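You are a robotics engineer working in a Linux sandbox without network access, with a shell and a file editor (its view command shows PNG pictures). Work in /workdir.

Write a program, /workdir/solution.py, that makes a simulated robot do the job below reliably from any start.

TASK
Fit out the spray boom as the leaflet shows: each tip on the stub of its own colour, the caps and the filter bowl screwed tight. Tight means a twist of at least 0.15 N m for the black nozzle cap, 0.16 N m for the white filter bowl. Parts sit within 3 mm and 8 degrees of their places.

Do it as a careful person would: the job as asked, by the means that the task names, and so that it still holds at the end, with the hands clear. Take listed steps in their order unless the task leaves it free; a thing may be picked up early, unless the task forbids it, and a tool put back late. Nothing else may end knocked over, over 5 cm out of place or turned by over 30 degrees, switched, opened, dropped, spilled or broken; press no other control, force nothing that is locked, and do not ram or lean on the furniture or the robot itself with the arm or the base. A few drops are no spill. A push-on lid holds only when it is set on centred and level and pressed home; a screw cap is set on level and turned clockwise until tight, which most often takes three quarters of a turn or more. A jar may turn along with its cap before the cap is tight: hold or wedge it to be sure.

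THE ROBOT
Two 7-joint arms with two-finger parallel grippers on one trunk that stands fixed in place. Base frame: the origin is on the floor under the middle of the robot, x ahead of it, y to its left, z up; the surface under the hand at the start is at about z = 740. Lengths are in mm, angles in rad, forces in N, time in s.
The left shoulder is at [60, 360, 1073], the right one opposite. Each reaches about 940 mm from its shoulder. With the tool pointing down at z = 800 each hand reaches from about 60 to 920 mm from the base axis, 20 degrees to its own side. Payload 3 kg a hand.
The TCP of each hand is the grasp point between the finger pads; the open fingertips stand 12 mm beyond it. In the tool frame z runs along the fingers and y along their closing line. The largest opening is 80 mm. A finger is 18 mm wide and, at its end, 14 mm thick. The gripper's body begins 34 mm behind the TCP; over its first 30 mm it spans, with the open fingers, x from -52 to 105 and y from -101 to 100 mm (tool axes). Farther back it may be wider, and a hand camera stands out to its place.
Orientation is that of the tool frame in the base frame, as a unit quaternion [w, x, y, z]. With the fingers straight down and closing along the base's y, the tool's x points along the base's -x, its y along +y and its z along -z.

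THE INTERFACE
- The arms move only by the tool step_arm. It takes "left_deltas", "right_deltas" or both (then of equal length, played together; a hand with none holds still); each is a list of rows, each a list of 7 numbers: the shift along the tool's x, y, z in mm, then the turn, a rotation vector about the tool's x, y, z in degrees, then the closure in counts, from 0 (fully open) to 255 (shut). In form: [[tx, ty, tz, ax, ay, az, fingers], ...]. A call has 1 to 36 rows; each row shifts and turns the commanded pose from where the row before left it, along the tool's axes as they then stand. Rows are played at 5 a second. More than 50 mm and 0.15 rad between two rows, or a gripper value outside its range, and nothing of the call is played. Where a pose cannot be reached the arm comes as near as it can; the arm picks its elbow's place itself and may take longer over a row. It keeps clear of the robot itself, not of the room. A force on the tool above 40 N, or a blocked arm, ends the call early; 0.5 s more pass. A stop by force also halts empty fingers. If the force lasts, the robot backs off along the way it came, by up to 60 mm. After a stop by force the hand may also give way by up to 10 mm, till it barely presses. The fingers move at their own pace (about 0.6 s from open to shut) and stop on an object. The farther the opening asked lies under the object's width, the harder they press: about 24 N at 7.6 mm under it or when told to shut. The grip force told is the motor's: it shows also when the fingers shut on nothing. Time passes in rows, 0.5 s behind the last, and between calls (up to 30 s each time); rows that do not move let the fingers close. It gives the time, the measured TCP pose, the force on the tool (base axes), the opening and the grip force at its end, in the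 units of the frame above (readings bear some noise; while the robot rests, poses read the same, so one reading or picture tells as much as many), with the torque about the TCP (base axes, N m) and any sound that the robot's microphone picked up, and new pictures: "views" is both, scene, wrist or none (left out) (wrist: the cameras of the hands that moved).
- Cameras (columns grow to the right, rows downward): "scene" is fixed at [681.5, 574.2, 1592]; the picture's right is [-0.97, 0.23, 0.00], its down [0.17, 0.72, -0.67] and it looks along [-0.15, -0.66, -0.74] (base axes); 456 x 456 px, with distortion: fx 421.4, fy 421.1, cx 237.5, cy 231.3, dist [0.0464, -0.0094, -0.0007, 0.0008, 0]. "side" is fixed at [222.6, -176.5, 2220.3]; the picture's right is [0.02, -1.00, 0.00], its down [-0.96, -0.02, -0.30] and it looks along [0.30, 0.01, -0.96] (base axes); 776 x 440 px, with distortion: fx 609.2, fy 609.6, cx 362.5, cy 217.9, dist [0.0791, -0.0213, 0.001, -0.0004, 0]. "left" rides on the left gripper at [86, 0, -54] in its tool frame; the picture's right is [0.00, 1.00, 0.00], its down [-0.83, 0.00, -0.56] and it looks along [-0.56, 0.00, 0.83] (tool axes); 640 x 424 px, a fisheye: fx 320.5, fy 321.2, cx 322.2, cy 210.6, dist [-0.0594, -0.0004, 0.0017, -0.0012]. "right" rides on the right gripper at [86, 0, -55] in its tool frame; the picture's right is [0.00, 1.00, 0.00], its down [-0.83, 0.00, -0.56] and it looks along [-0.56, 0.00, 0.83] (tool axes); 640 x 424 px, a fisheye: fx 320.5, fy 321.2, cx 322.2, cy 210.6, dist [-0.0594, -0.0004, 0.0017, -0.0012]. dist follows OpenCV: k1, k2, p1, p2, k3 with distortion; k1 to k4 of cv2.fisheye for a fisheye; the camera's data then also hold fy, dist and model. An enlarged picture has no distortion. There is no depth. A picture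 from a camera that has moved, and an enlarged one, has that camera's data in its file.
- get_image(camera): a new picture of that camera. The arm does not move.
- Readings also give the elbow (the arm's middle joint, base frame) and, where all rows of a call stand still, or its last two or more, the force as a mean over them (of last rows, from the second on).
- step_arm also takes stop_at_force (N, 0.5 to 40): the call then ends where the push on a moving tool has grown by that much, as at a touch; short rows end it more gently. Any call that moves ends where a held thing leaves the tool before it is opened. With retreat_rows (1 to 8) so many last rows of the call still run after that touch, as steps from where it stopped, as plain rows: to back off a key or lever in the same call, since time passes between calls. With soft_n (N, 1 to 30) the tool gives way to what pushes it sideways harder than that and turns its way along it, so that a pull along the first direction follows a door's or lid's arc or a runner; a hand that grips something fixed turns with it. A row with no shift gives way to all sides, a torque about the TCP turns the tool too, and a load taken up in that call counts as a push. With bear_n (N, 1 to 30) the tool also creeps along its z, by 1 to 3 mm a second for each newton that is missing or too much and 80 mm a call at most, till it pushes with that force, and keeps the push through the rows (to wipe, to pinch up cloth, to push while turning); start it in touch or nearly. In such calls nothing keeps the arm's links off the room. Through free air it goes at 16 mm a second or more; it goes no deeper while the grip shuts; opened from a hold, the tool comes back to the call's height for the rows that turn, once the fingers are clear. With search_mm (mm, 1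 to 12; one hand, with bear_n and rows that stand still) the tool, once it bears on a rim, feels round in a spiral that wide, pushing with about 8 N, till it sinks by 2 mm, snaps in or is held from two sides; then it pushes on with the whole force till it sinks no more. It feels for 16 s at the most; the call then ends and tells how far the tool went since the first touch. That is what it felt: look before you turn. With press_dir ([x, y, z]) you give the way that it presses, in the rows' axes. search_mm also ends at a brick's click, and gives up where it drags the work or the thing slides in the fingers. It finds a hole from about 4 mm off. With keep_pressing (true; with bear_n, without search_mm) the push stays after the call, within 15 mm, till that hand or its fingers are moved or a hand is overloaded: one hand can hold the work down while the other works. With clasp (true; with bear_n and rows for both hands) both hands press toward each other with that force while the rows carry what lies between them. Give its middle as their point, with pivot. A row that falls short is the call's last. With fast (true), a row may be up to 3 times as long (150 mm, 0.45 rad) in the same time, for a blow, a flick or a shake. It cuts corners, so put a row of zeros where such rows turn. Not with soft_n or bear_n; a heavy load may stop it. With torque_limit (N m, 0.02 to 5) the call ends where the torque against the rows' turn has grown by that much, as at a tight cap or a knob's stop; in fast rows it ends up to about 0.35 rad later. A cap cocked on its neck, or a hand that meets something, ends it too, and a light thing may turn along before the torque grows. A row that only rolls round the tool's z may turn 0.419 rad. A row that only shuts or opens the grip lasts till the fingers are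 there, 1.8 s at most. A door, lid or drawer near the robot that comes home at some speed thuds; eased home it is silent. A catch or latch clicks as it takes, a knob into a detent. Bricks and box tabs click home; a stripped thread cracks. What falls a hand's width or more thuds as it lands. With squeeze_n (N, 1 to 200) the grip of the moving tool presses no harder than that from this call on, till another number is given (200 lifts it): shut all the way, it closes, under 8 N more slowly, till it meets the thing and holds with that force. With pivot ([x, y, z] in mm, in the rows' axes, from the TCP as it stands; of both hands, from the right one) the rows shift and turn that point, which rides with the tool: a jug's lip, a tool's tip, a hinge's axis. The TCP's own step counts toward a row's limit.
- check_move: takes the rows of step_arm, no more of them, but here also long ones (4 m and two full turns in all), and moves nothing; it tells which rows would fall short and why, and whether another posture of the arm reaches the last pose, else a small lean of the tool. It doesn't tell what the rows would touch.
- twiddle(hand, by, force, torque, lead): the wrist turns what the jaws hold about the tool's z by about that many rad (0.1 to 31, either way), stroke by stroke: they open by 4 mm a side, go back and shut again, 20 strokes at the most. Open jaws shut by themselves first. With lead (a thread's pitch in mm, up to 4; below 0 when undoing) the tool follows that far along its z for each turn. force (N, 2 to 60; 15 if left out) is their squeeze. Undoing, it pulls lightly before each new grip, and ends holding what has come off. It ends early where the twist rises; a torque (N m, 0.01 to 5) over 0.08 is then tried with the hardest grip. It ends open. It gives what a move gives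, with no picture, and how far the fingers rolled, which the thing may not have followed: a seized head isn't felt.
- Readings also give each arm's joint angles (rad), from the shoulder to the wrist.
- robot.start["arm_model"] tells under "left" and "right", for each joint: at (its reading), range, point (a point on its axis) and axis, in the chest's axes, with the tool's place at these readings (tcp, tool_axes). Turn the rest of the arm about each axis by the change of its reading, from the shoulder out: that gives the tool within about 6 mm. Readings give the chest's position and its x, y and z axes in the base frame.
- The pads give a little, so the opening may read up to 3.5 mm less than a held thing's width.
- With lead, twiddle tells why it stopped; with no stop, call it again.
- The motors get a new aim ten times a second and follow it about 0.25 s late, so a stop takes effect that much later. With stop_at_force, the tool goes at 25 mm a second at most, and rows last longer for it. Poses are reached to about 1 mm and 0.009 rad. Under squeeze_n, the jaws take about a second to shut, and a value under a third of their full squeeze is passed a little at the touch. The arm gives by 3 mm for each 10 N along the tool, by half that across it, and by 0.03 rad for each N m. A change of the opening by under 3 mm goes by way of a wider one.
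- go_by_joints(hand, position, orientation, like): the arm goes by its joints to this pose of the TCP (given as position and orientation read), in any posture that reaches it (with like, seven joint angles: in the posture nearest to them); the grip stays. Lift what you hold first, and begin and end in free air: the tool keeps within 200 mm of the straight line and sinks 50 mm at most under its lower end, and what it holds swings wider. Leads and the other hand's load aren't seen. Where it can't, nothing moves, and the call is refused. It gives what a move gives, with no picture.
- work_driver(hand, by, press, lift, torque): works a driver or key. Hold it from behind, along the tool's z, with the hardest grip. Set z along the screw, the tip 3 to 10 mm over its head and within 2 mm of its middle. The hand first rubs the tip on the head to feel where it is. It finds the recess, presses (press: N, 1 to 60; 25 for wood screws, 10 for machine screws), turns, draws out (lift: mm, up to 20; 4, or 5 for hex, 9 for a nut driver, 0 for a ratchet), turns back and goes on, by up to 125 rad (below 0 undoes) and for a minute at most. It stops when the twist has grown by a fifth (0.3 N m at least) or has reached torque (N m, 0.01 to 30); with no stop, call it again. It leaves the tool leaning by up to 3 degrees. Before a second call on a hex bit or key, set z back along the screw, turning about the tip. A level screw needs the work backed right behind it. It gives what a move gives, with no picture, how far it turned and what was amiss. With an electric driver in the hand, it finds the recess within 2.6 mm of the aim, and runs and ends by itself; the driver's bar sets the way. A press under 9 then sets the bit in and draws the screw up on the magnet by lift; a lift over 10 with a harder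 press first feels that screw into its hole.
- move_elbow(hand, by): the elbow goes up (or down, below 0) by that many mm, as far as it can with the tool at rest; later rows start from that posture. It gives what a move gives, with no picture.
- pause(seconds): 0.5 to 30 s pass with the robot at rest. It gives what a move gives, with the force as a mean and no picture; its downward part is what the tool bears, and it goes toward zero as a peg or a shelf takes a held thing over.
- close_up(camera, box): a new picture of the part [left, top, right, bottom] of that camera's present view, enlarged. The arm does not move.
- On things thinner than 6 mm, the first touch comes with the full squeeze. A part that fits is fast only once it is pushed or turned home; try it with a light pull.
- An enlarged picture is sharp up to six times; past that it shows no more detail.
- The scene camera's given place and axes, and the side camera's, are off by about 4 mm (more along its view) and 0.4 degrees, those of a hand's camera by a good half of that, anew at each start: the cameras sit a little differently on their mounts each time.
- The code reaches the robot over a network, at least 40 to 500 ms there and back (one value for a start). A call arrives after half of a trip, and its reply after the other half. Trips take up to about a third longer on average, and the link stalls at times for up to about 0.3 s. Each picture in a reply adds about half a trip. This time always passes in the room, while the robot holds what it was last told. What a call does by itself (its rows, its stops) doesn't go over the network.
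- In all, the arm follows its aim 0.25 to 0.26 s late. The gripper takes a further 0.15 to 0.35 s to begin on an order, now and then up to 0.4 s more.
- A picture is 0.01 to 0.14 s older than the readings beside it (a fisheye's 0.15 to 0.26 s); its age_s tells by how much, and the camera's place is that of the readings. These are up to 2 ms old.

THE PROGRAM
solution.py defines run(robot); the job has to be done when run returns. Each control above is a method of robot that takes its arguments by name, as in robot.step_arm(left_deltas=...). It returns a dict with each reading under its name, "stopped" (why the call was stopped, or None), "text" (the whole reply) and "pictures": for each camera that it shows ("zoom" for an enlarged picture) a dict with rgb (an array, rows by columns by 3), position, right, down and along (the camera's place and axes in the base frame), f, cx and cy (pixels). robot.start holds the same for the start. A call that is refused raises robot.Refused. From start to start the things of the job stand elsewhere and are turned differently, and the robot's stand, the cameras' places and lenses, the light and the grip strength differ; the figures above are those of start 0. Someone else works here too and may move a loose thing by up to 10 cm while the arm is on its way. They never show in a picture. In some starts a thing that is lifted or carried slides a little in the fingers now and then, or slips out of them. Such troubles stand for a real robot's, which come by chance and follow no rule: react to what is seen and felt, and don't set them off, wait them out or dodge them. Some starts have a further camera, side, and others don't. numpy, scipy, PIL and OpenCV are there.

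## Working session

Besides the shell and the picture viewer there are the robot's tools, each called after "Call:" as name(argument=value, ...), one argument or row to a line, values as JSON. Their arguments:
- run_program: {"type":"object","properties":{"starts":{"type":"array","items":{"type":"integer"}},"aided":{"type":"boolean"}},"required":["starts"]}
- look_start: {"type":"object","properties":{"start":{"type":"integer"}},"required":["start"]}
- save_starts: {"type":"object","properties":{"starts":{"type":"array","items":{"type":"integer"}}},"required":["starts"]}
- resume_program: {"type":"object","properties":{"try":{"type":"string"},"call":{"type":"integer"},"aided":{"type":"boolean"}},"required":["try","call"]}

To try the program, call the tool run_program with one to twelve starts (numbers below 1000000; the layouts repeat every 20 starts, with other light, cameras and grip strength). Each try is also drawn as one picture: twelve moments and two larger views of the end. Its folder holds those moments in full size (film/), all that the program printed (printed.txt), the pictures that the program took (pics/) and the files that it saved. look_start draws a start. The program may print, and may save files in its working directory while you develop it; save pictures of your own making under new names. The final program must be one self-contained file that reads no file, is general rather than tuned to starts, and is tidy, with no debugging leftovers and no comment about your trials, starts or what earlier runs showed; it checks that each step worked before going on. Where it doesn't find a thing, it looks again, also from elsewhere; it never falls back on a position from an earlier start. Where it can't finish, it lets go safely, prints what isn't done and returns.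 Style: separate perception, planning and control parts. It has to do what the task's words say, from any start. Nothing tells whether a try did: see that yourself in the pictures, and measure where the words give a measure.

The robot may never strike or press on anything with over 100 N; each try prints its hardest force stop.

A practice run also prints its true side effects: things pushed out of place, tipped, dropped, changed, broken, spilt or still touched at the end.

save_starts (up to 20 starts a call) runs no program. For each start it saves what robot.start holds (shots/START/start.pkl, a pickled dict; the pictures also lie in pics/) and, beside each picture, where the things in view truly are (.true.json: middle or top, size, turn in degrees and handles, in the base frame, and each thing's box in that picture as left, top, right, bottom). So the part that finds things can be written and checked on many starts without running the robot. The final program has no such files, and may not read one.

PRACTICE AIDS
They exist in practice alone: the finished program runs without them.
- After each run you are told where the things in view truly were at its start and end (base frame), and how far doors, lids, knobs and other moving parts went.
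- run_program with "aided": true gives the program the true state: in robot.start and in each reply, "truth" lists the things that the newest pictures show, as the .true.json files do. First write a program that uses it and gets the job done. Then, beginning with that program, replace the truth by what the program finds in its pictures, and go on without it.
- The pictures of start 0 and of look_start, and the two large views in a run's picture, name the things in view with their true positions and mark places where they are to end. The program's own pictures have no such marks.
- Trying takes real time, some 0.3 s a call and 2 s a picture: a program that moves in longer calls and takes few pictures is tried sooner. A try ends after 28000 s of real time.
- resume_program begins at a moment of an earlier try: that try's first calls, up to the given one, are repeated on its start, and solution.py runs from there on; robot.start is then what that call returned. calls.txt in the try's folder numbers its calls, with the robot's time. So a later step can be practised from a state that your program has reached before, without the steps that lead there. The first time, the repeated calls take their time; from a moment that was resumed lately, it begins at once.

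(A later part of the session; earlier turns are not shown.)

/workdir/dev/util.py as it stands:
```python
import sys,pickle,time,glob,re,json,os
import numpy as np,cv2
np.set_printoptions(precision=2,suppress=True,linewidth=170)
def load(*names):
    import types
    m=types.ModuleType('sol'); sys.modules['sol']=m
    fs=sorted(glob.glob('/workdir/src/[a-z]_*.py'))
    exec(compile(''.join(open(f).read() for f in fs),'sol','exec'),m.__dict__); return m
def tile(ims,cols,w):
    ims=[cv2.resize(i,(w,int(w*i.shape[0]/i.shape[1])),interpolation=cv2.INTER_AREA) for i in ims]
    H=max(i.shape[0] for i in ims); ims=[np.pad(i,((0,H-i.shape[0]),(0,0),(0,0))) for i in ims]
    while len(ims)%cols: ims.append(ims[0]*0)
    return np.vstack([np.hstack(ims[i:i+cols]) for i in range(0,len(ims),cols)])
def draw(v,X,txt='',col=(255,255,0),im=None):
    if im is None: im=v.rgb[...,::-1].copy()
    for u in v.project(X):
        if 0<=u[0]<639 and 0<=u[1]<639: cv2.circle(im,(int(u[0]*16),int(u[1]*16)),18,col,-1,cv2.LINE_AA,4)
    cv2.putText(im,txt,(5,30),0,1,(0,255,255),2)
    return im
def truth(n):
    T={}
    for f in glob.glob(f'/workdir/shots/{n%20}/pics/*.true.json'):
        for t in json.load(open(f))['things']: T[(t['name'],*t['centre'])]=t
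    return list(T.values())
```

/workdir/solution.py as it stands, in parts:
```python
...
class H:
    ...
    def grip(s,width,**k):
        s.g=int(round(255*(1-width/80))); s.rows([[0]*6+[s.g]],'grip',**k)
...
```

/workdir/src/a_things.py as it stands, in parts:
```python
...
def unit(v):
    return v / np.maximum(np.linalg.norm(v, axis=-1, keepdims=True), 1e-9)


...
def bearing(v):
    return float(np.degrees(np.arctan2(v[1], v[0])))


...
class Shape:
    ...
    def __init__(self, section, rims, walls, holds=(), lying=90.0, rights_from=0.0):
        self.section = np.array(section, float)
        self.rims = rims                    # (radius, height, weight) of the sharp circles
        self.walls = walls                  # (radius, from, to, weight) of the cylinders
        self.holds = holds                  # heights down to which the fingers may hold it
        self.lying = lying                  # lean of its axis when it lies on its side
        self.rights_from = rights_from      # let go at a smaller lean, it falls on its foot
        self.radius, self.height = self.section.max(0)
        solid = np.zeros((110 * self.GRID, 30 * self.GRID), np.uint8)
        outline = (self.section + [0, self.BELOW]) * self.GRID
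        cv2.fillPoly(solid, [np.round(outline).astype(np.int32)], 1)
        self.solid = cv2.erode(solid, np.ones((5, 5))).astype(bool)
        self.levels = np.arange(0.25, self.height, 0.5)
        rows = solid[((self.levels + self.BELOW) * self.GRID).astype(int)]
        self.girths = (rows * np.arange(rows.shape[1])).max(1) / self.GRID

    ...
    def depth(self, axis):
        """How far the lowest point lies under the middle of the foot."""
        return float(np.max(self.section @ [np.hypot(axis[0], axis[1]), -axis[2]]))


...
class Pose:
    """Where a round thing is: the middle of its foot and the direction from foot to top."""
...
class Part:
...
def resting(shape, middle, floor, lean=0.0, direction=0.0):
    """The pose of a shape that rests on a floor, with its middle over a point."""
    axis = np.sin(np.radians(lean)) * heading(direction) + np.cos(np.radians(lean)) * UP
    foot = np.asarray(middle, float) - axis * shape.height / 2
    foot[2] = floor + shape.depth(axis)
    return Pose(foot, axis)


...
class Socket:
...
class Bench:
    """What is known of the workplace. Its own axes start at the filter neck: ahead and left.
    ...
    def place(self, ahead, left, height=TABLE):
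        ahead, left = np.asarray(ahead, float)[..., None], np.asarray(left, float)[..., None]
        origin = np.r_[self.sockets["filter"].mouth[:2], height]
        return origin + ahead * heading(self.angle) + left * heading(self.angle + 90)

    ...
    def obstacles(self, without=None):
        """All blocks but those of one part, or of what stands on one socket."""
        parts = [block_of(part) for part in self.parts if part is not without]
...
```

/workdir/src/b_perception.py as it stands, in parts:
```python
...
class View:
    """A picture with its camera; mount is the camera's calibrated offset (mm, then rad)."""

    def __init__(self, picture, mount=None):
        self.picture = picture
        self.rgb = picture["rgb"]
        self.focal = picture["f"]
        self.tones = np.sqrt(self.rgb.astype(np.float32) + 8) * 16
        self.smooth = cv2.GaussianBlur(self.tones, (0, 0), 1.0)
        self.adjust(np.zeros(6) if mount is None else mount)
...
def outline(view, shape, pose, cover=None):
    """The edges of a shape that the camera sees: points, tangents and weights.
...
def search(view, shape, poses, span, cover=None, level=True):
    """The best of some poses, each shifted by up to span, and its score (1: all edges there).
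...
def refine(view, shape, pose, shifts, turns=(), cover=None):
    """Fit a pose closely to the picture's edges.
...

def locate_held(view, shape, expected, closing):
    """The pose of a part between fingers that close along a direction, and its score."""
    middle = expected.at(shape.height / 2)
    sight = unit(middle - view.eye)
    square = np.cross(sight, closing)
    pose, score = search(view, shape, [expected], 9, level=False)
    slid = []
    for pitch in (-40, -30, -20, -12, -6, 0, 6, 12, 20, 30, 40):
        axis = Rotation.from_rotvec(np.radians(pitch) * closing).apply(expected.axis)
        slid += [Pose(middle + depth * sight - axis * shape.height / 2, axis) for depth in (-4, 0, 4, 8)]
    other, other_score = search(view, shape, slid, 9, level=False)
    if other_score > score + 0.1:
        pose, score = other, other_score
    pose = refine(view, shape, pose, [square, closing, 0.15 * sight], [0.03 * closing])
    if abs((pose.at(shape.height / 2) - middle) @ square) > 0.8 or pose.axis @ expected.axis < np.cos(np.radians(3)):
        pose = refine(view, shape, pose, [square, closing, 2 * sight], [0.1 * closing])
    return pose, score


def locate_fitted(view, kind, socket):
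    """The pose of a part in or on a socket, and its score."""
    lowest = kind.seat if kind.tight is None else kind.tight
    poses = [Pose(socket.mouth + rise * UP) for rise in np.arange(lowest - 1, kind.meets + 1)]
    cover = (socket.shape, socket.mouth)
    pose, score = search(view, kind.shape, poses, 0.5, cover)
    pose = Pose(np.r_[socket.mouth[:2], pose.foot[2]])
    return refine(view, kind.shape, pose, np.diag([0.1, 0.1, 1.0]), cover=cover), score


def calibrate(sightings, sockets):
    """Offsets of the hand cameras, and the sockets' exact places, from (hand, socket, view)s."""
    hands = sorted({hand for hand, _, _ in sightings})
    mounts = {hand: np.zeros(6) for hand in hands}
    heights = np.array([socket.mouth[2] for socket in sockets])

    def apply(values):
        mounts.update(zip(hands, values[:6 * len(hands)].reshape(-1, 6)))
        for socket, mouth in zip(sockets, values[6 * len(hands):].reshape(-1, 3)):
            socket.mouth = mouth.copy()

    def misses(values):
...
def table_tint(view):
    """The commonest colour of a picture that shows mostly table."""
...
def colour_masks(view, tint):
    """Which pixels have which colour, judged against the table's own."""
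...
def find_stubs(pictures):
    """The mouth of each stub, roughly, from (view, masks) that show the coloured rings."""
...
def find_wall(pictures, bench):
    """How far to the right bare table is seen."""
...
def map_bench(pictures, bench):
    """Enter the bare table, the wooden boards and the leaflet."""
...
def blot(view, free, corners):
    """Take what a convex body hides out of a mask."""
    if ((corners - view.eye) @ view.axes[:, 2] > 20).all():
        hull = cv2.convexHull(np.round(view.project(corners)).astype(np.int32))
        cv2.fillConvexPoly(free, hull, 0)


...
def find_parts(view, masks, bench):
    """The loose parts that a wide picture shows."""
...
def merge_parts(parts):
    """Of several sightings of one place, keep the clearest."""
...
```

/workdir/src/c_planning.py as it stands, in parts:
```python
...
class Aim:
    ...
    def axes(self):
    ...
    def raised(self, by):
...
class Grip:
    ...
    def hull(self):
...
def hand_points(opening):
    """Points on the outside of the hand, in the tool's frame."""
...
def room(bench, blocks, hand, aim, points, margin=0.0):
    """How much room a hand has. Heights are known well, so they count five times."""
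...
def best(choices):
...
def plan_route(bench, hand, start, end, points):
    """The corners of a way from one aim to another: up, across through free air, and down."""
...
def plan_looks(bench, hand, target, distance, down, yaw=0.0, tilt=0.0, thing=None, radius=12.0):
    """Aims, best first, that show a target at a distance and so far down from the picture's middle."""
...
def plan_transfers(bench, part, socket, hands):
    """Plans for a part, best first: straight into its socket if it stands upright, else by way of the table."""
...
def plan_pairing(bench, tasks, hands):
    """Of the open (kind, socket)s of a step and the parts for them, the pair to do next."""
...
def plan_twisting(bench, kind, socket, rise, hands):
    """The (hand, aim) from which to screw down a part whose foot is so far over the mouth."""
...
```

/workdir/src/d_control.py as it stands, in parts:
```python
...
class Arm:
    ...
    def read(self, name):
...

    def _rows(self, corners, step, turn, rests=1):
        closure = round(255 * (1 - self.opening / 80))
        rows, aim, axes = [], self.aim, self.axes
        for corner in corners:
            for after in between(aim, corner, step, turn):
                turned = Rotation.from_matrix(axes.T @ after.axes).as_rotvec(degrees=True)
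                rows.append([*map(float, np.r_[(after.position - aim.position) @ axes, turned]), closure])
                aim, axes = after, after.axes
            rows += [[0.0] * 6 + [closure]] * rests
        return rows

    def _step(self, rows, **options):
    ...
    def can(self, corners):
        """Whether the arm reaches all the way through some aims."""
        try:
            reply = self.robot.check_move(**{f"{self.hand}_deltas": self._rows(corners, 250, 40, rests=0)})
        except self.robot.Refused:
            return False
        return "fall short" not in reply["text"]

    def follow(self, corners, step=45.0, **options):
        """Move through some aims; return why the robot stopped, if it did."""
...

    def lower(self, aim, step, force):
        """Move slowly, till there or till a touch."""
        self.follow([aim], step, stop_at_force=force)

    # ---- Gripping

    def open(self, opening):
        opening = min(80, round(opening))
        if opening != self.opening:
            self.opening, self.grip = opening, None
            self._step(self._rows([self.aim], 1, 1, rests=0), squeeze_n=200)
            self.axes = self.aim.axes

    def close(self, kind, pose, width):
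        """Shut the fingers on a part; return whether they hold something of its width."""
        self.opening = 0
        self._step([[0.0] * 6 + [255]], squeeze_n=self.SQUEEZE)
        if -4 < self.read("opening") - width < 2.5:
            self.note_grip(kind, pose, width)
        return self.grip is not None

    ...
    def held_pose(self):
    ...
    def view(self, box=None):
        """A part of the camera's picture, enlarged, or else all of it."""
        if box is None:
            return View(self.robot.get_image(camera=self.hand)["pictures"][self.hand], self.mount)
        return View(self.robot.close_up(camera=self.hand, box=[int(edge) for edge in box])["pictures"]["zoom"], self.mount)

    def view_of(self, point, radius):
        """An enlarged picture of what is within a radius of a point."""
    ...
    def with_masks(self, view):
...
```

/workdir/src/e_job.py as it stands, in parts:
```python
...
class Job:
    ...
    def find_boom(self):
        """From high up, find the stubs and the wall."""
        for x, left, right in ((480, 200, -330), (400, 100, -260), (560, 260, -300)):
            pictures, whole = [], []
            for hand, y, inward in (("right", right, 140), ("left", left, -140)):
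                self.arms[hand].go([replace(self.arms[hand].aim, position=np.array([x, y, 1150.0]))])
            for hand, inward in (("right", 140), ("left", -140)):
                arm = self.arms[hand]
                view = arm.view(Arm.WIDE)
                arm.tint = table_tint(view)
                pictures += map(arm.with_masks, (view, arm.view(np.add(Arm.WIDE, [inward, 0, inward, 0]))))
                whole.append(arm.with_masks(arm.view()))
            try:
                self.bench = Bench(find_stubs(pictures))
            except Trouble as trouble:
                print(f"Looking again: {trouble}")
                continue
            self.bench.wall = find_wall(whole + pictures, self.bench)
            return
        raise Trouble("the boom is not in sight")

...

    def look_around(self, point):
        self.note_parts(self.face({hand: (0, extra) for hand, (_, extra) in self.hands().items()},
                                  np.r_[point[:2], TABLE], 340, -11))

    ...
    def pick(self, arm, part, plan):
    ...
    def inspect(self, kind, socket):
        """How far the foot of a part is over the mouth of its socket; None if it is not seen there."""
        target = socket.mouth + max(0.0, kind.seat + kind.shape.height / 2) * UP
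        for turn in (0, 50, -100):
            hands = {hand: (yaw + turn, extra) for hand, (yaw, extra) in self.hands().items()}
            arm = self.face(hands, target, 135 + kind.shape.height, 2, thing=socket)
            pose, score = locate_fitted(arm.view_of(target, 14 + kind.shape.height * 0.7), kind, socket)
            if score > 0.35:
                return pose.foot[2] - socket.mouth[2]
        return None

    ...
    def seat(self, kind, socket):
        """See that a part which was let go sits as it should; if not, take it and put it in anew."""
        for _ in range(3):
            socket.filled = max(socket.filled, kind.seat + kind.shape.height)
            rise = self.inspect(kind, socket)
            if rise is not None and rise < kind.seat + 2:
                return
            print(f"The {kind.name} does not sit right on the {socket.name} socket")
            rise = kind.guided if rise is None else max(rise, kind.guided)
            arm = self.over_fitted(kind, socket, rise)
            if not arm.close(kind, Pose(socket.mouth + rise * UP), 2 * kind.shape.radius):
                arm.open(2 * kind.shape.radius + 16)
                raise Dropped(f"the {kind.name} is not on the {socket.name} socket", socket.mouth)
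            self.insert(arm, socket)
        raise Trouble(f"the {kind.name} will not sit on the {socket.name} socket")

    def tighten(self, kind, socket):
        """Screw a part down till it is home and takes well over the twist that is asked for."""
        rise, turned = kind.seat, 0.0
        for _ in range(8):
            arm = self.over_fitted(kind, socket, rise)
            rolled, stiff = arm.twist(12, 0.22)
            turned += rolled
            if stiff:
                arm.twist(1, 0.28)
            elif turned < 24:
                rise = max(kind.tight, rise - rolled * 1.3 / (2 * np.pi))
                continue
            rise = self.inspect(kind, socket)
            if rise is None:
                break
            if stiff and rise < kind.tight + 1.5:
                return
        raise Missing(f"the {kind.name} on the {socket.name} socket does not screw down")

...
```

```bash
cd /workdir/dev; cat > t_held.py <<'E'
from util import *
from scipy.spatial.transform import Rotation as Rot
S=load()
cal={'left':np.array([0.87,2.63,1.07,-.004,-.0033,-.0027]),'right':np.array([1.9,-.8,1.8,-.0045,-.006,.003])}
K={'strainer':'strainer','core':'core','tip':'yellow tip','cap':'cap','screen':'screen','bowl':'bowl'}
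ims=[]
zt={'012':dict(strainer=33.4,core=19.4,tip=15.7,screen=46.4),'014':dict(strainer=29.1,core=16.9,tip=17.2,screen=42.4,cap=20.4),'015':dict(bowl=45)}
Y=S.Socket('y',S.STUB,np.array([649.8,-31.4,816])); N=S.Socket('n',S.NECK,np.array([649.8,-109.5,802]))
for run in ('012','014','015','016'):
    for tag,h,P,z,r in pickle.load(open(f'../runs/{run}_start0/D.pkl','rb')):
        k=tag.split('_')[0]; v=S.View(z,cal[h]); t=time.time()
        if tag.endswith('_over') and k in K:
            kind=S.KINDS[K[k]]; p=np.array(r[h+'_position']); q=r[h+'_orientation']; R=Rot.from_quat([*q[1:],q[0]]).as_matrix()
            e=S.Pose(p-[0,0,zt[run][k]]); a,sc=S.locate_held(v,kind.shape,e,R[:,1])
            print(run,tag,'%.2f'%sc,a.foot-e.foot,a.axis,'%.2fs'%(time.time()-t)); ims.append(draw(v,S.outline(v,kind.shape,a)[0],tag))
        if 'done' in tag:
            out=[]
            for name in (['screen','bowl'] if k in('screen','bowldone') or (k=='done' and P[1]<-80) else ['strainer','core','yellow tip','cap']):
                kind=S.KINDS[name]; so=N if name in('screen','bowl') else Y
                a,sc=S.locate_fitted(v,kind,so); out.append((sc,name,a,so))
            print(run,tag,[(n,round(sc,2),round(a.foot[2]-so.mouth[2],1)) for sc,n,a,so in out],'%.2fs'%(time.time()-t))
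            sc,n,a,so=max(out,key=lambda o:o[0]); ims.append(draw(v,S.outline(v,S.KINDS[n].shape,a,(so.shape,so.mouth))[0],tag))
for tag,h,P,z,r in pickle.load(open(f'../runs/007_start0/D.pkl','rb')):
    if tag in('yellow','neck'):
        v=S.View(z,cal[h]); so=Y if tag=='yellow' else N
        print('empty',tag,[(n,round(sc,2),round(a.foot[2]-so.mouth[2],1)) for n in (['strainer','core','yellow tip','cap'] if so is Y else ['screen','bowl']) for a,sc in [S.locate_fitted(v,S.KINDS[n],so)]])
cv2.imwrite('m.png',tile(ims,8,230))
E
python3 t_held.py 2>&1 | sed 's/np.float64//g'
```

```text
012 strainer_over 0.68 [ 2.37  0.01 -4.03] [-0.  0.  1.] 0.55s
012 strainer_done [('strainer', 0.88, (-31.8)), ('core', 0.25, (-5.3)), ('yellow tip', 0.09, (2.7)), ('cap', 0.09, (9.0))] 0.38s
012 strainer_done2 [('strainer', 0.58, (-30.8)), ('core', 0.22, (-7.2)), ('yellow tip', 0.12, (2.9)), ('cap', 0.22, (-3.4))] 0.43s
012 core_over 0.71 [ 0.44 -0.12  0.28] [-0.04  0.    1.  ] 0.41s
012 core_done [('strainer', 0.56, (-22.5)), ('core', 0.73, (-7.2)), ('yellow tip', 0.18, (0.8)), ('cap', 0.07, (7.4))] 0.44s
012 core_done2 [('strainer', 0.37, (-25.3)), ('core', 0.35, (-6.0)), ('yellow tip', 0.15, (0.7)), ('cap', 0.23, (0.5))] 0.36s
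012 tip_over 0.30 [ 0.3  -0.21  4.1 ] [-0.  0.  1.] 0.28s
012 tip_done [('strainer', 0.58, (-22.2)), ('core', 0.75, (-7.3)), ('yellow tip', 0.18, (0.8)), ('cap', 0.06, (9.2))] 0.38s
012 tip_done2 [('strainer', 0.54, (-21.8)), ('core', 0.77, (-7.0)), ('yellow tip', 0.15, (0.2)), ('cap', 0.06, (-9.3))] 0.42s
012 screen_over 0.52 [0.23 0.03 0.3 ] [-0.  0.  1.] 0.38s
012 screen_done [('screen', 0.87, (-10.6)), ('bowl', 0.09, (15.4))] 0.29s
012 screen_done2 [('screen', 0.84, (-10.5)), ('bowl', 0.24, (4.9))] 0.26s
014 strainer_over 0.61 [0.82 0.26 0.49] [-0.03  0.    1.  ] 0.44s
014 strainer_done [('strainer', 0.9, (-33.1)), ('core', 0.22, (-6.7)), ('yellow tip', 0.1, (1.8)), ('cap', 0.09, (10.0))] 0.39s
014 core_over 0.73 [0.2  0.21 0.06] [-0.03  0.    1.  ] 0.36s
014 core_done [('strainer', 0.57, (-20.5)), ('core', 0.73, (-5.5)), ('yellow tip', 0.22, (0.5)), ('cap', 0.08, (-9.5))] 0.41s
014 tip_over 0.49 [-0.25 -0.75  0.12] [0.03 0.   1.  ] 0.30s
014 tip_done [('strainer', 0.32, (-11.6)), ('core', 0.32, (0.4)), ('yellow tip', 0.84, (1.7)), ('cap', 0.22, (-10.0))] 0.38s
014 screen_over 0.76 [0.24 0.29 0.02] [-0.01 -0.    1.  ] 0.36s
014 screen_done [('screen', 0.87, (-10.4)), ('bowl', 0.09, (20.9))] 0.26s
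014 cap_over 0.68 [-0.13  0.19 -0.33] [-0. -0.  1.] 0.16s
015 capdone [('strainer', 0.3, (-11.6)), ('core', 0.18, (0.5)), ('yellow tip', 0.5, (-0.1)), ('cap', 0.73, (-8.7))] 0.36s
015 bowl_over 0.55 [1.67 0.2  0.23] [ 0. -0.  1.] 0.16s
015 bowldone [('screen', 0.09, (-3.2)), ('bowl', 0.8, (-10.6))] 0.26s
016 done [('screen', 0.11, (-7.1)), ('bowl', 0.77, (-12.4))] 0.24s
016 done [('strainer', 0.32, (-13.1)), ('core', 0.26, (-0.6)), ('yellow tip', 0.52, (-0.2)), ('cap', 0.7, (-8.4))] 0.34s
empty neck [('screen', 0.19, (-3.2)), ('bowl', 0.09, (-2.0))]
empty neck [('screen', 0.26, (-10.1)), ('bowl', 0.15, (17.4))]
empty neck [('screen', 0.26, (-2.6)), ('bowl', -0.01, (30.8))]
empty neck [('screen', 0.03, (-5.4)), ('bowl', 0.06, (-12.5))]
empty yellow [('strainer', 0.49, (-25.9)), ('core', 0.29, (-4.7)), ('yellow tip', 0.12, (4.8)), ('cap', 0.09, (12.1))]
empty yellow [('strainer', 0.51, (-25.8)), ('core', 0.28, (-5.1)), ('yellow tip', 0.22, (0.9)), ('cap', 0.22, (-6.4))]
```

View /workdir/dev/m.png

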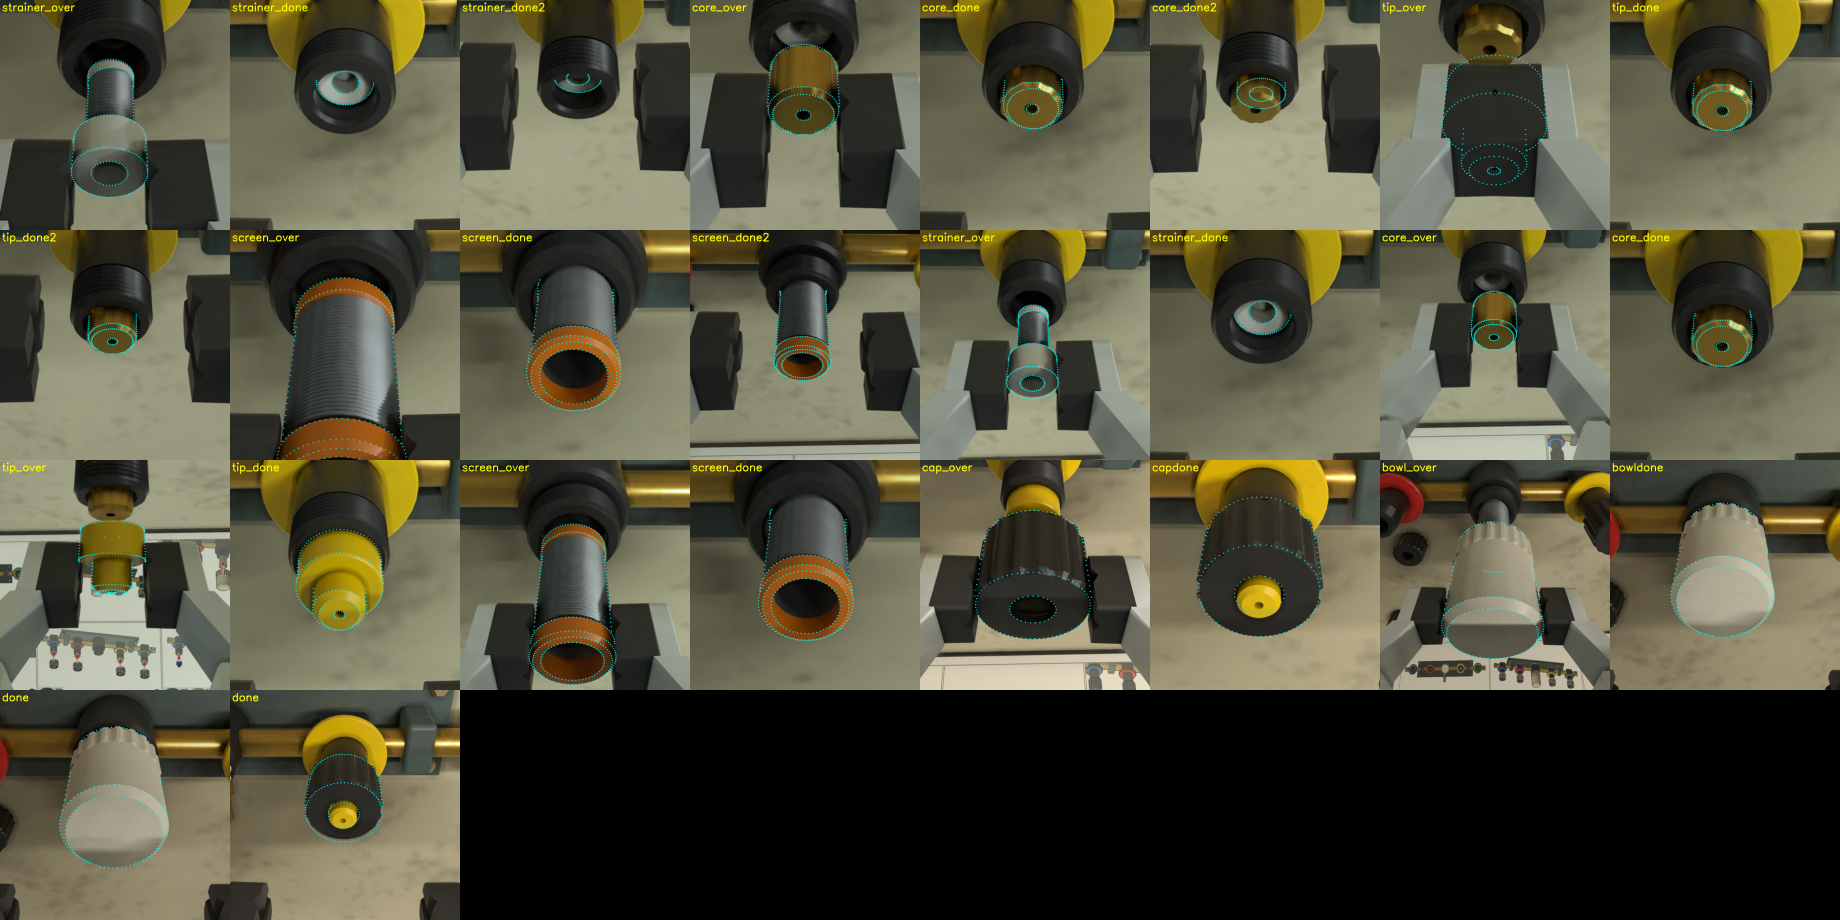

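```bash
cd /workdir; cut -c1-260 runs/012_start0/printed.txt | sed -n '30,56p'
```

```text
      ["left joints allow a turn about the tool's z of: [4.712, -1.92]"]
  20.0 insert     l [650.2, -32.0, 832.1] [0.0, 0.0, 1.0, 0.0] F [-0.1, 0.3, -0.5] [0.01, 0.03, 0.01] op 12.8 14.0 stopped in row 9 (left hand): the force on the tool changed by as much as was asked; the commanded pose now lies on the row's line, as far along 
      ["left joints allow a turn about the tool's z of: [4.712, -1.92]", "stopped in row 9 (left hand): the force on the tool changed by as much as was asked; the commanded pose now lies on the row's line, as far along as the tool got"]
  21.1            l [650.0, -32.0, 833.0] [0.0, 0.0, 1.0, 0.0] F [0.6, 0.7, 0.0] [0.0, 0.0, 0.02] op 12.8 13.9 
      ["left joints allow a turn about the tool's z of: [4.712, -1.92]"]
  22.6 grip       l [650.1, -32.0, 832.9] [0.0, 0.0, 1.0, 0.0] F [0.0, -0.23, 0.11] [0.01, 0.02, 0.0] op 23.9 0.0 
      ["left joints allow a turn about the tool's z of: [4.712, -1.92]"]
  23.7            l [649.7, -31.3, 869.4] [0.0, 0.0, 1.0, 0.0] F [0.9, -0.1, 0.5] [0.01, -0.05, -0.02] op 23.9 0.0 
      ["left joints allow a turn about the tool's z of: [4.712, -1.92]"]
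  24.8            l [610.1, -30.9, 849.9] [0.002, -0.001, 1.0, 0.0] F [0.4, -0.1, 0.2] [-0.02, 0.04, -0.02] op 23.9 0.1 
      ["left joints allow a turn about the tool's z of: [4.712, -1.92]"]
  26.0            l [649.4, -32.6, 899.8] [-0.005, 0.0, 1.0, 0.002] F [-0.8, -0.9, 0.1] [0.02, -0.01, 0.0] op 23.9 0.0 
      ["left joints allow a turn about the tool's z of: [4.712, -1.745]"]
  27.4 grip       l [649.3, -32.5, 899.7] [-0.004, 0.0, 1.0, 0.002] F [-0.09, -0.12, -0.07] [0.04, 0.03, 0.05] op 27.8 0.1 
      ["left joints allow a turn about the tool's z of: [4.712, -1.745]"]
  29.2            l [684.7, 218.3, 898.0] [0.002, 0.003, 1.0, -0.005] F [-0.3, -0.9, 1.3] [0.08, -0.01, 0.03] op 27.8 0.0 
      ["left joints allow a turn about the tool's z of: [4.363, -2.443]"]
  30.4            l [682.7, 218.9, 818.9] [-0.002, 0.002, 1.0, 0.002] F [-0.1, 0.0, -0.4] [-0.02, -0.04, -0.01] op 27.8 0.1 
      ["left joints allow a turn about the tool's z of: [4.363, -2.443]"]
  31.2   fine     l [682.5, 217.9, 819.9] [-0.002, -0.003, 1.0, 0.002] F [-0.1, 0.2, 0.3] [0.02, -0.05, -0.01] op 27.8 0.0 
      ["left joints allow a turn about the tool's z of: [4.363, -2.443]"]
  32.0   fine     l [682.7, 219.1, 820.0] [0.003, -0.003, 1.0, 0.0] F [0.2, -0.7, -0.5] [-0.01, -0.01, 0.01] op 27.8 0.1 
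      ["left joints allow a turn about the tool's z of: [4.363, -2.443]"]
  32.8   fine     l [683.5, 217.7, 820.2] [0.003, 0.002, 1.0, 0.001] F [0.8, 0.4, 0.0] [0.02, -0.02, -0.01] op 27.8 0.1 
      ["left joints allow a turn about the tool's z of: [4.363, -2.443]"]
  34.3            l [682.1, 217.6, 779.8] [-0.002, 0.001, 1.0, -0.003] F [0.1, 0.2, 0.5] [0.02, -0.02, 0.04] op 27.8 0.0 
      ["left joints allow a turn about the tool's z of: [4.363, -2.443]"]
```

```bash
cd /workdir/src; python3 - <<'E'
s=open('b_perception.py').read()
a=s.index('def locate_held'); b=s.index('def calibrate')
s=s[:a]+'''def locate_held(view, shape, expected, closing):
    """The pose of a part between fingers that close along a direction, and its score.

    One picture tells little of its depth and pitch, so these change only on clear evidence.
    """
    middle = expected.at(shape.height / 2)
    sight = unit(middle - view.eye)
    square = np.cross(sight, closing)
    pose, score = search(view, shape, [expected], 9, level=False)
    slid = []
    for pitch in (-45, -32, -22, -14, -7, 0, 7, 14, 22, 32, 45):
        axis = Rotation.from_rotvec(np.radians(pitch) * closing).apply(expected.axis)
        slid += [Pose(middle + depth * sight - axis * shape.height / 2, axis) for depth in (-4, 0, 4, 8)]
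    other, other_score = search(view, shape, slid, 9, level=False)
    if other_score > score + 0.12:
        pose, score = other, other_score
    pose = refine(view, shape, pose, [square, closing, 0.01 * sight])
    free = refine(view, shape, pose, [square, closing, 2 * sight], [0.1 * closing])
    if np.linalg.norm(np.cross(free.axis, expected.axis)) > 1.2 / shape.height:
        return free, score
    if abs((pose.at(shape.height / 2) - middle) @ square) > 0.9:
        return refine(view, shape, replace(pose, axis=expected.axis), [square, closing, 2 * sight]), score
    return pose, score


def locate_fitted(view, masks, kind, socket):
    """How far the foot of a part is over the mouth of its socket, and its score."""
    lowest = kind.seat if kind.tight is None else kind.tight
    poses = [Pose(socket.mouth + rise * UP) for rise in np.arange(lowest - 1, kind.meets + 1)]
    cover = (socket.shape, socket.mouth)
    pose, score = search(view, kind.shape, poses, 0.5, cover)
    pose = refine(view, kind.shape, Pose(np.r_[socket.mouth[:2], pose.foot[2]]), np.diag([0.1, 0.1, 1.0]), cover=cover)
    outside = np.ones(view.rgb.shape[:2], np.uint8)
    blot(view, outside, outline(view, kind.shape, pose, cover)[0])
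    shown = ~masks["dark"] if kind.colour == "white" else masks[kind.colour]
    share = shown[outside == 0].mean() if not outside.all() else 0.0
    return pose.foot[2] - socket.mouth[2], score * min(1.0, share / 0.2)


'''+s[b:]
s=s.replace('''        "wood":''','''        "dark": bright < -0.6,
        "wood":''')
s=s.replace("    if ((corners - view.eye) @ view.axes[:, 2] > 20).all():","    if len(corners) > 2 and ((corners - view.eye) @ view.axes[:, 2] > 20).all():")
open('b_perception.py','w').write(s)

s=open('e_job.py').read()
s=s.replace('''            pose, score = locate_fitted(arm.view_of(target, 14 + kind.shape.height * 0.7), kind, socket)
            if score > 0.35:
                return pose.foot[2] - socket.mouth[2]''','''            rise, score = locate_fitted(*arm.with_masks(arm.view_of(target, 14 + 0.7 * kind.shape.height)), kind, socket)
            if score > 0.4:
                return rise''')
s=s.replace("rise < kind.seat + 2:","rise < kind.seat + 2.5:").replace("rise < kind.tight + 1.5","rise < kind.tight + 2")
s=s.replace('''            for hand, y, inward in (("right", right, 140), ("left", left, -140)):''','''            for hand, y in (("right", right), ("left", left)):''')
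open('e_job.py','w').write(s)

s=open('d_control.py').read()
s=s.replace('''    def lower(self, aim, step, force):
        """Move slowly, till there or till a touch."""
        self.follow([aim], step, stop_at_force=force)
''','''    def lower(self, aim, step, force):
        """Move straight and slowly, till there or till a touch."""
        start, way = self.aim.position, unit(aim.position - self.aim.position)
        if self.follow([aim], step, stop_at_force=force):
            on_line = start + way * (way @ (self.read("position") - start))
            if np.linalg.norm(on_line - self.read("position")) < 3:
                self.aim, self.axes = replace(aim, position=on_line), aim.axes
''')
s=s.replace('''            self._step(self._rows([self.aim], 1, 1, rests=0), squeeze_n=200)
            self.axes = self.aim.axes
''','''            self._step([self._rest()], squeeze_n=200)
''')
s=s.replace('''        self._step([[0.0] * 6 + [255]], squeeze_n=self.SQUEEZE)''','''        self._step([self._rest()], squeeze_n=self.SQUEEZE)''')
s=s.replace('''    def _rows(self, corners, step, turn, rests=1):
        closure = round(255 * (1 - self.opening / 80))
''','''    def _rest(self):
        return [0.0] * 6 + [round(255 * (1 - self.opening / 80))]

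    def _rows(self, corners, step, turn, rests=1):
''').replace("turned]), closure])","turned]), self._rest()[6]])").replace("rows += [[0.0] * 6 + [closure]] * rests","rows += [self._rest()] * rests")
open('d_control.py','w').write(s)
E
cat > /workdir/dev/hook.py <<'E'


# ---------------- practice log (not part of the final program)
import time as _time, traceback as _tb, pickle as _pk, builtins as _bi
np.set_printoptions(precision=2,suppress=True,linewidth=200)
_S={'t0':_time.time(),'clock':0,'n':0,'pics':0,'truth':[]}
_log=open('log.txt','w')
def _p(*a):
    _bi.print(f"[{_S['n']:4d} p{_S['pics']:3d} {_S['clock']:6.0f}s {_time.time()-_S['t0']:5.0f}r]",*a,file=_log,flush=True)
def print(*a):
    _p('##',*a)
    if not str(a[0]).startswith('Fitted'): _bi.print(_S['n'],*a)
class _Rob:
    def __init__(s,r): s.r=r; s.start=r.start; s.Refused=r.Refused
    def __getattr__(s,name):
        def call(**k):
            _S['n']+=1
            r=getattr(s.r,name)(**k); _S['clock']=r.get('clock',_S['clock']); _S['pics']+=len(r.get('pictures') or {})
            t=r.get('truth')
            if t: _S['truth']=t['things'] if isinstance(t,dict) else t
            if r.get('stopped'): _p('   stop',name,r['stopped'][:110],[r.get(h+'_force') for h in('left','right')])
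            if name=='check_move' and 'fall short' in r['text']: _p('   short',r['text'][:300].replace('\n',' '))
            if name=='close_up': _S['view']=r['pictures']['zoom']
            return r
        return call
def _true(kind,p):
    c=[t for t in _S['truth'] if t['name'].split()[-1]==kind.name.split()[-1] and np.linalg.norm(np.array(t['centre'])-p)<25]
    if not c: return ''
    t=min(c,key=lambda t:np.linalg.norm(np.array(t['centre'])-p)); return f"ERR {p-t['centre']} tilt {t.get('tilt')}"
def _wrap(owner,name,after=None,before=None):
    f=owner[name] if isinstance(owner,dict) else getattr(owner,name)
    def g(*a,**k):
        if before: before(*a,**k)
        r=f(*a,**k)
        if after: after(r,*a,**k)
        return r
    if isinstance(owner,dict): owner[name]=g
    else: setattr(owner,name,g)
_A=lambda a:f"{a.position.round(1)} yaw {a.yaw:.0f} tilt {a.tilt:.0f}"
_G=globals()
_wrap(_G,'calibrate',lambda r,s,so:_p('calib rms %.2f'%r[1],{h:(m[:3].round(2).tolist(),(m[3:]*1000).round(1).tolist()) for h,m in r[0].items()},[x.mouth.round(2).tolist() for x in so]))
def _sv(r,j,*a):
    b=j.bench; _p('survey wall',b.wall,'leaf',b.leaflet,'boards',np.round(b.boards).tolist()); _pk.dump(({k:v for k,v in b.__dict__.items() if k not in('parts','sockets','failed')},{k:s.mouth for k,s in b.sockets.items()},[(p.kind.name,p.pose.foot,p.pose.axis,p.score) for p in b.parts],{h:(a.mount,a.tint) for h,a in j.arms.items()}),open('bench.pkl','wb'))
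    for p in b.parts: _p('    ',p.kind.name,p.middle.round(1),round(p.pose.lean),'%.2f'%p.score)
_wrap(Job,'survey',_sv)
_wrap(Job,'sight',lambda r,j,h,p,y:_p('sight',r,h,p.kind.name,p.middle,'lean %.0f dir %.0f score %.2f'%(p.pose.lean,bearing(p.pose.axis),p.score),_true(p.kind,p.middle),'known',len(j.bench.parts)))
_wrap(Job,'pick',lambda r,j,a,p,pl:_p('  picked op',a.read('opening'),'grip',a.grip.pose.foot,'pitch %.1f'%a.grip.pitch,'elbow',a.read('elbow')),lambda j,a,p,pl:_p('  plan',pl.hand,'direct' if pl.direct else 'RELAY','pick',_A(pl.pick),'op',pl.opening,'place',_A(pl.place)))
_wrap(_G,'locate_held',lambda r,v,sh,e,c:_p('  held score %.2f'%r[1],'shift',r[0].at(sh.height/2)-e.at(sh.height/2),'turn %.1f'%np.degrees(np.cross(e.axis,r[0].axis)@c),[_true(k,r[0].at(sh.height/2)) for k in KINDS.values() if k.shape is sh][0]))
_wrap(Job,'let_go',None,lambda j,a:_p('  let go at',a.held_pose().foot,'lean %.1f'%a.held_pose().lean,'F',a.read('force'),'op',a.read('opening')))
_wrap(_G,'locate_fitted',lambda r,v,m,k,s:_p('  fitted',k.name,s.name,'rise %.1f score %.2f'%r,_true(k,s.mouth+(r[0]+k.shape.height/2)*UP)))
_wrap(Arm,'twist',lambda r,a,by,t:_p('  twist',a.hand,by,t,r,_A(a.aim),a.reading['stopped']))
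_wrap(Job,'look_around',lambda r,j,p:_p('  looked around',p,'known',len(j.bench.parts)))
_run=run
def run(robot):
    try: _run(_Rob(robot))
    except Exception: _p(_tb.format_exc()); _bi.print(_tb.format_exc()[-900:])
    _p('end'); _bi.print('end',_S['n'],'calls',_S['pics'],'pics','%.0f s'%_S['clock'],'%.0f real'%(_time.time()-_S['t0']))
E
cat > /workdir/dev/build.sh <<'E'
#!/bin/bash
# build.sh [dev [extra.py]]
cd /workdir; cat src/[a-z]_*.py > solution.py
if [ "$1" = dev ]; then cat dev/hook.py >> solution.py; [ -n "$2" ] && cat $2 >> solution.py; fi
python3 -c "import ast;ast.parse(open('solution.py').read())" && wc -l solution.py
E
chmod +x /workdir/dev/build.sh; cd /workdir/dev
cat > t_plan.py <<'E'
from util import *
S=load()
fs=sorted(glob.glob('../runs/01[01]_start*/D.pkl'),key=lambda f:int(re.findall(r'start(\d+)',f)[0]))
if len(sys.argv)>1: fs=[f for f in fs if re.findall(r'start(\d+)',f)[0] in sys.argv[1:]]
A=lambda a:f"{a.position.round().astype(int)} y{a.yaw:.0f} t{a.tilt:.0f}"
def bench(f):
    n=int(re.findall(r'start(\d+)',f)[0]); c=f'cache{n}.pkl'
    if not os.path.exists(c):
        V=[]
        for h,z in pickle.load(open(f,'rb')): z=dict(z); z['rgb']=z['rgb'][:590]; V.append((h,S.View(z)))
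        tint={h:S.table_tint([v for hh,v in V if hh==h][2]) for h in('left','right')}
        P=[(v,S.colour_masks(v,tint[h])) for h,v in V]
        st=S.find_stubs(P); b=S.Bench(st); b.wall=S.find_wall(P,b); S.map_bench(P,b)
        parts=S.merge_parts([p for v,m in P for p in S.find_parts(v,m,b)])
        pickle.dump((st,{k:v for k,v in b.__dict__.items() if k!='sockets'},[(p.kind.name,p.pose.foot,p.pose.axis,p.score) for p in parts]),open(c,'wb'))
    st,d,parts=pickle.load(open(c,'rb')); b=S.Bench(st); b.__dict__.update(d)
    b.parts=[S.Part(S.KINDS[k],S.Pose(f,a),s) for name in S.KINDS for k,f,a,s in [p for p in parts if p[0]==name][:4 if name in('cap','core','strainer') else 1]]
    return n,b
if __name__=='__main__':
  for f in fs:
    n,b=bench(f); t0=time.time(); out=[]; hand='left'; yaw=0
    for step in S.STEPS:
        tasks=[(S.KINDS[k],b.sockets[s]) for k,s in step]; rounds=0
        while tasks:
            rounds+=1
            if rounds>12: print('   LOOP'); break
            hands={h:(yaw if h==hand else 0,0. if h==hand else 1.) for h in S.SHOULDERS}
            part,so=S.plan_pairing(b,tasks,hands); pl=next(S.plan_transfers(b,part,so,hands),None)
            if pl is None: print('   NO PLAN',part.kind.name,part.middle,part.pose.lean); tasks.remove((part.kind,so)); continue
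            hand=pl.hand; yaw=pl.place.yaw
            c,look=S.best(S.plan_looks(b,hand,part.middle,150+part.kind.shape.height/2,3,pl.pick.yaw,thing=part,radius=part.kind.shape.radius))
            b.parts.remove(part); pts=np.vstack([S.hand_points(round(pl.grip.width)),pl.grip.hull()])
            try: r=len(S.plan_route(b,hand,pl.pick.raised(24),pl.place.raised(25),pts))
            except S.Trouble: r='NOROUTE'
            gap=S.room(b,b.obstacles(),hand,pl.pick,S.hand_points(pl.opening))
            odd=not pl.direct or gap<6 or c>4 or r!=3 or abs(pl.pick.tilt)>24
            out.append(f"{hand[0]}{pl.pick.tilt}{'' if pl.direct else 'R'}")
            if odd and (len(sys.argv)>1 or part.kind.name!='core'): print('  ',part.kind.name,round(part.pose.lean),so.name,hand,'direct' if pl.direct else 'RELAY',A(pl.pick),'op',pl.opening,'w %.0f'%pl.grip.width,'gap %.1f'%gap,'->',A(pl.place),'look %.1f'%c,'route',r)
            if pl.direct:
                tasks.remove((part.kind,so)); so.filled=max(so.filled,part.kind.seat+part.kind.shape.height)
                if part.kind.tight: S.plan_twisting(b,part.kind,so,part.kind.seat,hands)
            else:
                ax=pl.place.axes@pl.grip.pose.axis; foot=pl.place.place(pl.grip.pose.foot); lean=S.Pose(foot,ax).lean; sh=part.kind.shape
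                if part.pose.lean>10: print('      lean after',round(lean),'fall %.1f'%(foot[2]-sh.depth(ax)-740))
                b.parts.append(S.Part(part.kind,S.resting(sh,foot,740,0 if lean<sh.rights_from else sh.lying,S.bearing(ax))))
    print(n,' '.join(out),'%.0fs'%(time.time()-t0))
E
timeout 560 python3 t_plan.py 0 6 7 10 15 17
```

```text
   yellow tip 0 yellow right direct [585 -37 757] y15 t-29 op 33 w 19 gap 8.0 -> [645 -32 833] y15 t-29 look 0.0 route 3
   green tip 0 green right direct [ 601 -283  757] y15 t-29 op 33 w 19 gap 6.3 -> [645  55 833] y15 t-29 look 0.0 route 3
0 l0 l0 r0 r0 l0 l0 l-10 r-10 r0 r20 r-29 r-29 r0 r0 r20 r-18 r-10 r0 32s
   cap 0 blue right direct [ 931 -475  763] y165 t44 op 45 w 31 gap 35.5 -> [ 650 -324  832] y0 t44 look 5.0 route 3
6 l0 l0 r0 r0 l0 l0 r-10 r-24 r0 r0 r0 r0 r0 r-10 r-24 r44 r0 r0 27s
   blue tip 0 blue right direct [ 666 -437  766] y0 t38 op 25 w 11 gap 8.3 -> [ 652 -226  841] y0 t38 look 0.0 route 3
   red tip 121 red right RELAY [ 680 -520  757] y-35 t-24 op 33 w 19 gap 8.0 -> [543   0 758] y120 t50 look 0.0 route 3
      lean after 47 fall 0.0
   cap 0 yellow right direct [ 881 -457  763] y0 t-29 op 45 w 31 gap 19.7 -> [652  18 832] y15 t-29 look 1.9 route 3
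7 l0 l0 r0 l-10 l0 l0 l0 l-24 r0 r0 r38 r-24R r0 r0 r0 r0 r-29 r-10 l10 29s
   strainer 0 blue right direct [ 914 -226  773] y0 t-29 op 28 w 14 gap 28.0 -> [ 696 -374  833] y0 t-29 look 3.0 route 3
   core 0 blue right direct [741 124 779] y30 t-29 op 27 w 13 gap 18.0 -> [ 696 -374  833] y0 t-29 look 2.2 route 3
10 l0 r0 r-24 r-29 l0 l-10 r-10 r-29 r0 r0 r0 r0 r0 r0 r-10 r0 r0 r-10 25s
   yellow tip 121 yellow right RELAY [686  69 759] y157 t0 op 27 w 19 gap 8.0 -> [484 -86 756] y40 t-14 look 0.0 route 3
      lean after 107 fall 0.0
   yellow tip 121 yellow right RELAY [490 -81 756] y40 t-10 op 33 w 19 gap 8.0 -> [494 -78 757] y40 t-30 look 0.0 route 3
      lean after 101 fall 0.3
   yellow tip 121 yellow right RELAY [490 -81 756] y40 t-10 op 33 w 19 gap 8.0 -> [494 -78 757] y40 t-30 look 0.0 route 3
      lean after 101 fall 0.3
   yellow tip 121 yellow right RELAY [490 -81 756] y40 t-10 op 33 w 19 gap 8.0 -> [494 -78 757] y40 t-30 look 0.0 route 3
      lean after 101 fall 0.3
   yellow tip 121 yellow right RELAY [490 -81 756] y40 t-10 op 33 w 19 gap 8.0 -> [494 -78 757] y40 t-30 look 0.0 route 3
      lean after 101 fall 0.3
   yellow tip 121 yellow right RELAY [490 -81 756] y40 t-10 op 33 w 19 gap 8.0 -> [494 -78 757] y40 t-30 look 0.0 route 3
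      lean after 101 fall 0.3
   yellow tip 121 yellow right RELAY [490 -81 756] y40 t-10 op 33 w 19 gap 8.0 -> [494 -78 757] y40 t-30 look 0.0 route 3
      lean after 101 fall 0.3
   yellow tip 121 yellow right RELAY [490 -81 756] y40 t-10 op 33 w 19 gap 8.0 -> [494 -78 757] y40 t-30 look 0.0 route 3
      lean after 101 fall 0.3
   yellow tip 121 yellow right RELAY [490 -81 756] y40 t-10 op 33 w 19 gap 8.0 -> [494 -78 757] y40 t-30 look 0.0 route 3
      lean after 101 fall 0.3
   yellow tip 121 yellow right RELAY [490 -81 756] y40 t-10 op 33 w 19 gap 8.0 -> [494 -78 757] y40 t-30 look 0.0 route 3
      lean after 101 fall 0.3
   LOOP
15 l0 l0 l0 l0 l0 l0 l0 l0 l0 r0 r0R r-10R r-10R r-10R r-10R r-10R r-10R r-10R r-10R r-10R r0 r0 r0 r-10 l0 l0 37s
   NO PLAN yellow tip [ 572.34 -171.64  756.65] 0.0
   cap 0 red right direct [ 654 -158  763] y0 t30 op 45 w 31 gap 15.5 -> [ 599 -136  832] y15 t30 look 1.2 route 3
17 l0 l0 l0 l-10 l0 l0 l0 r0 r0 r0 r0 r0 r0 r0 r30 l0 l-18 41s
```

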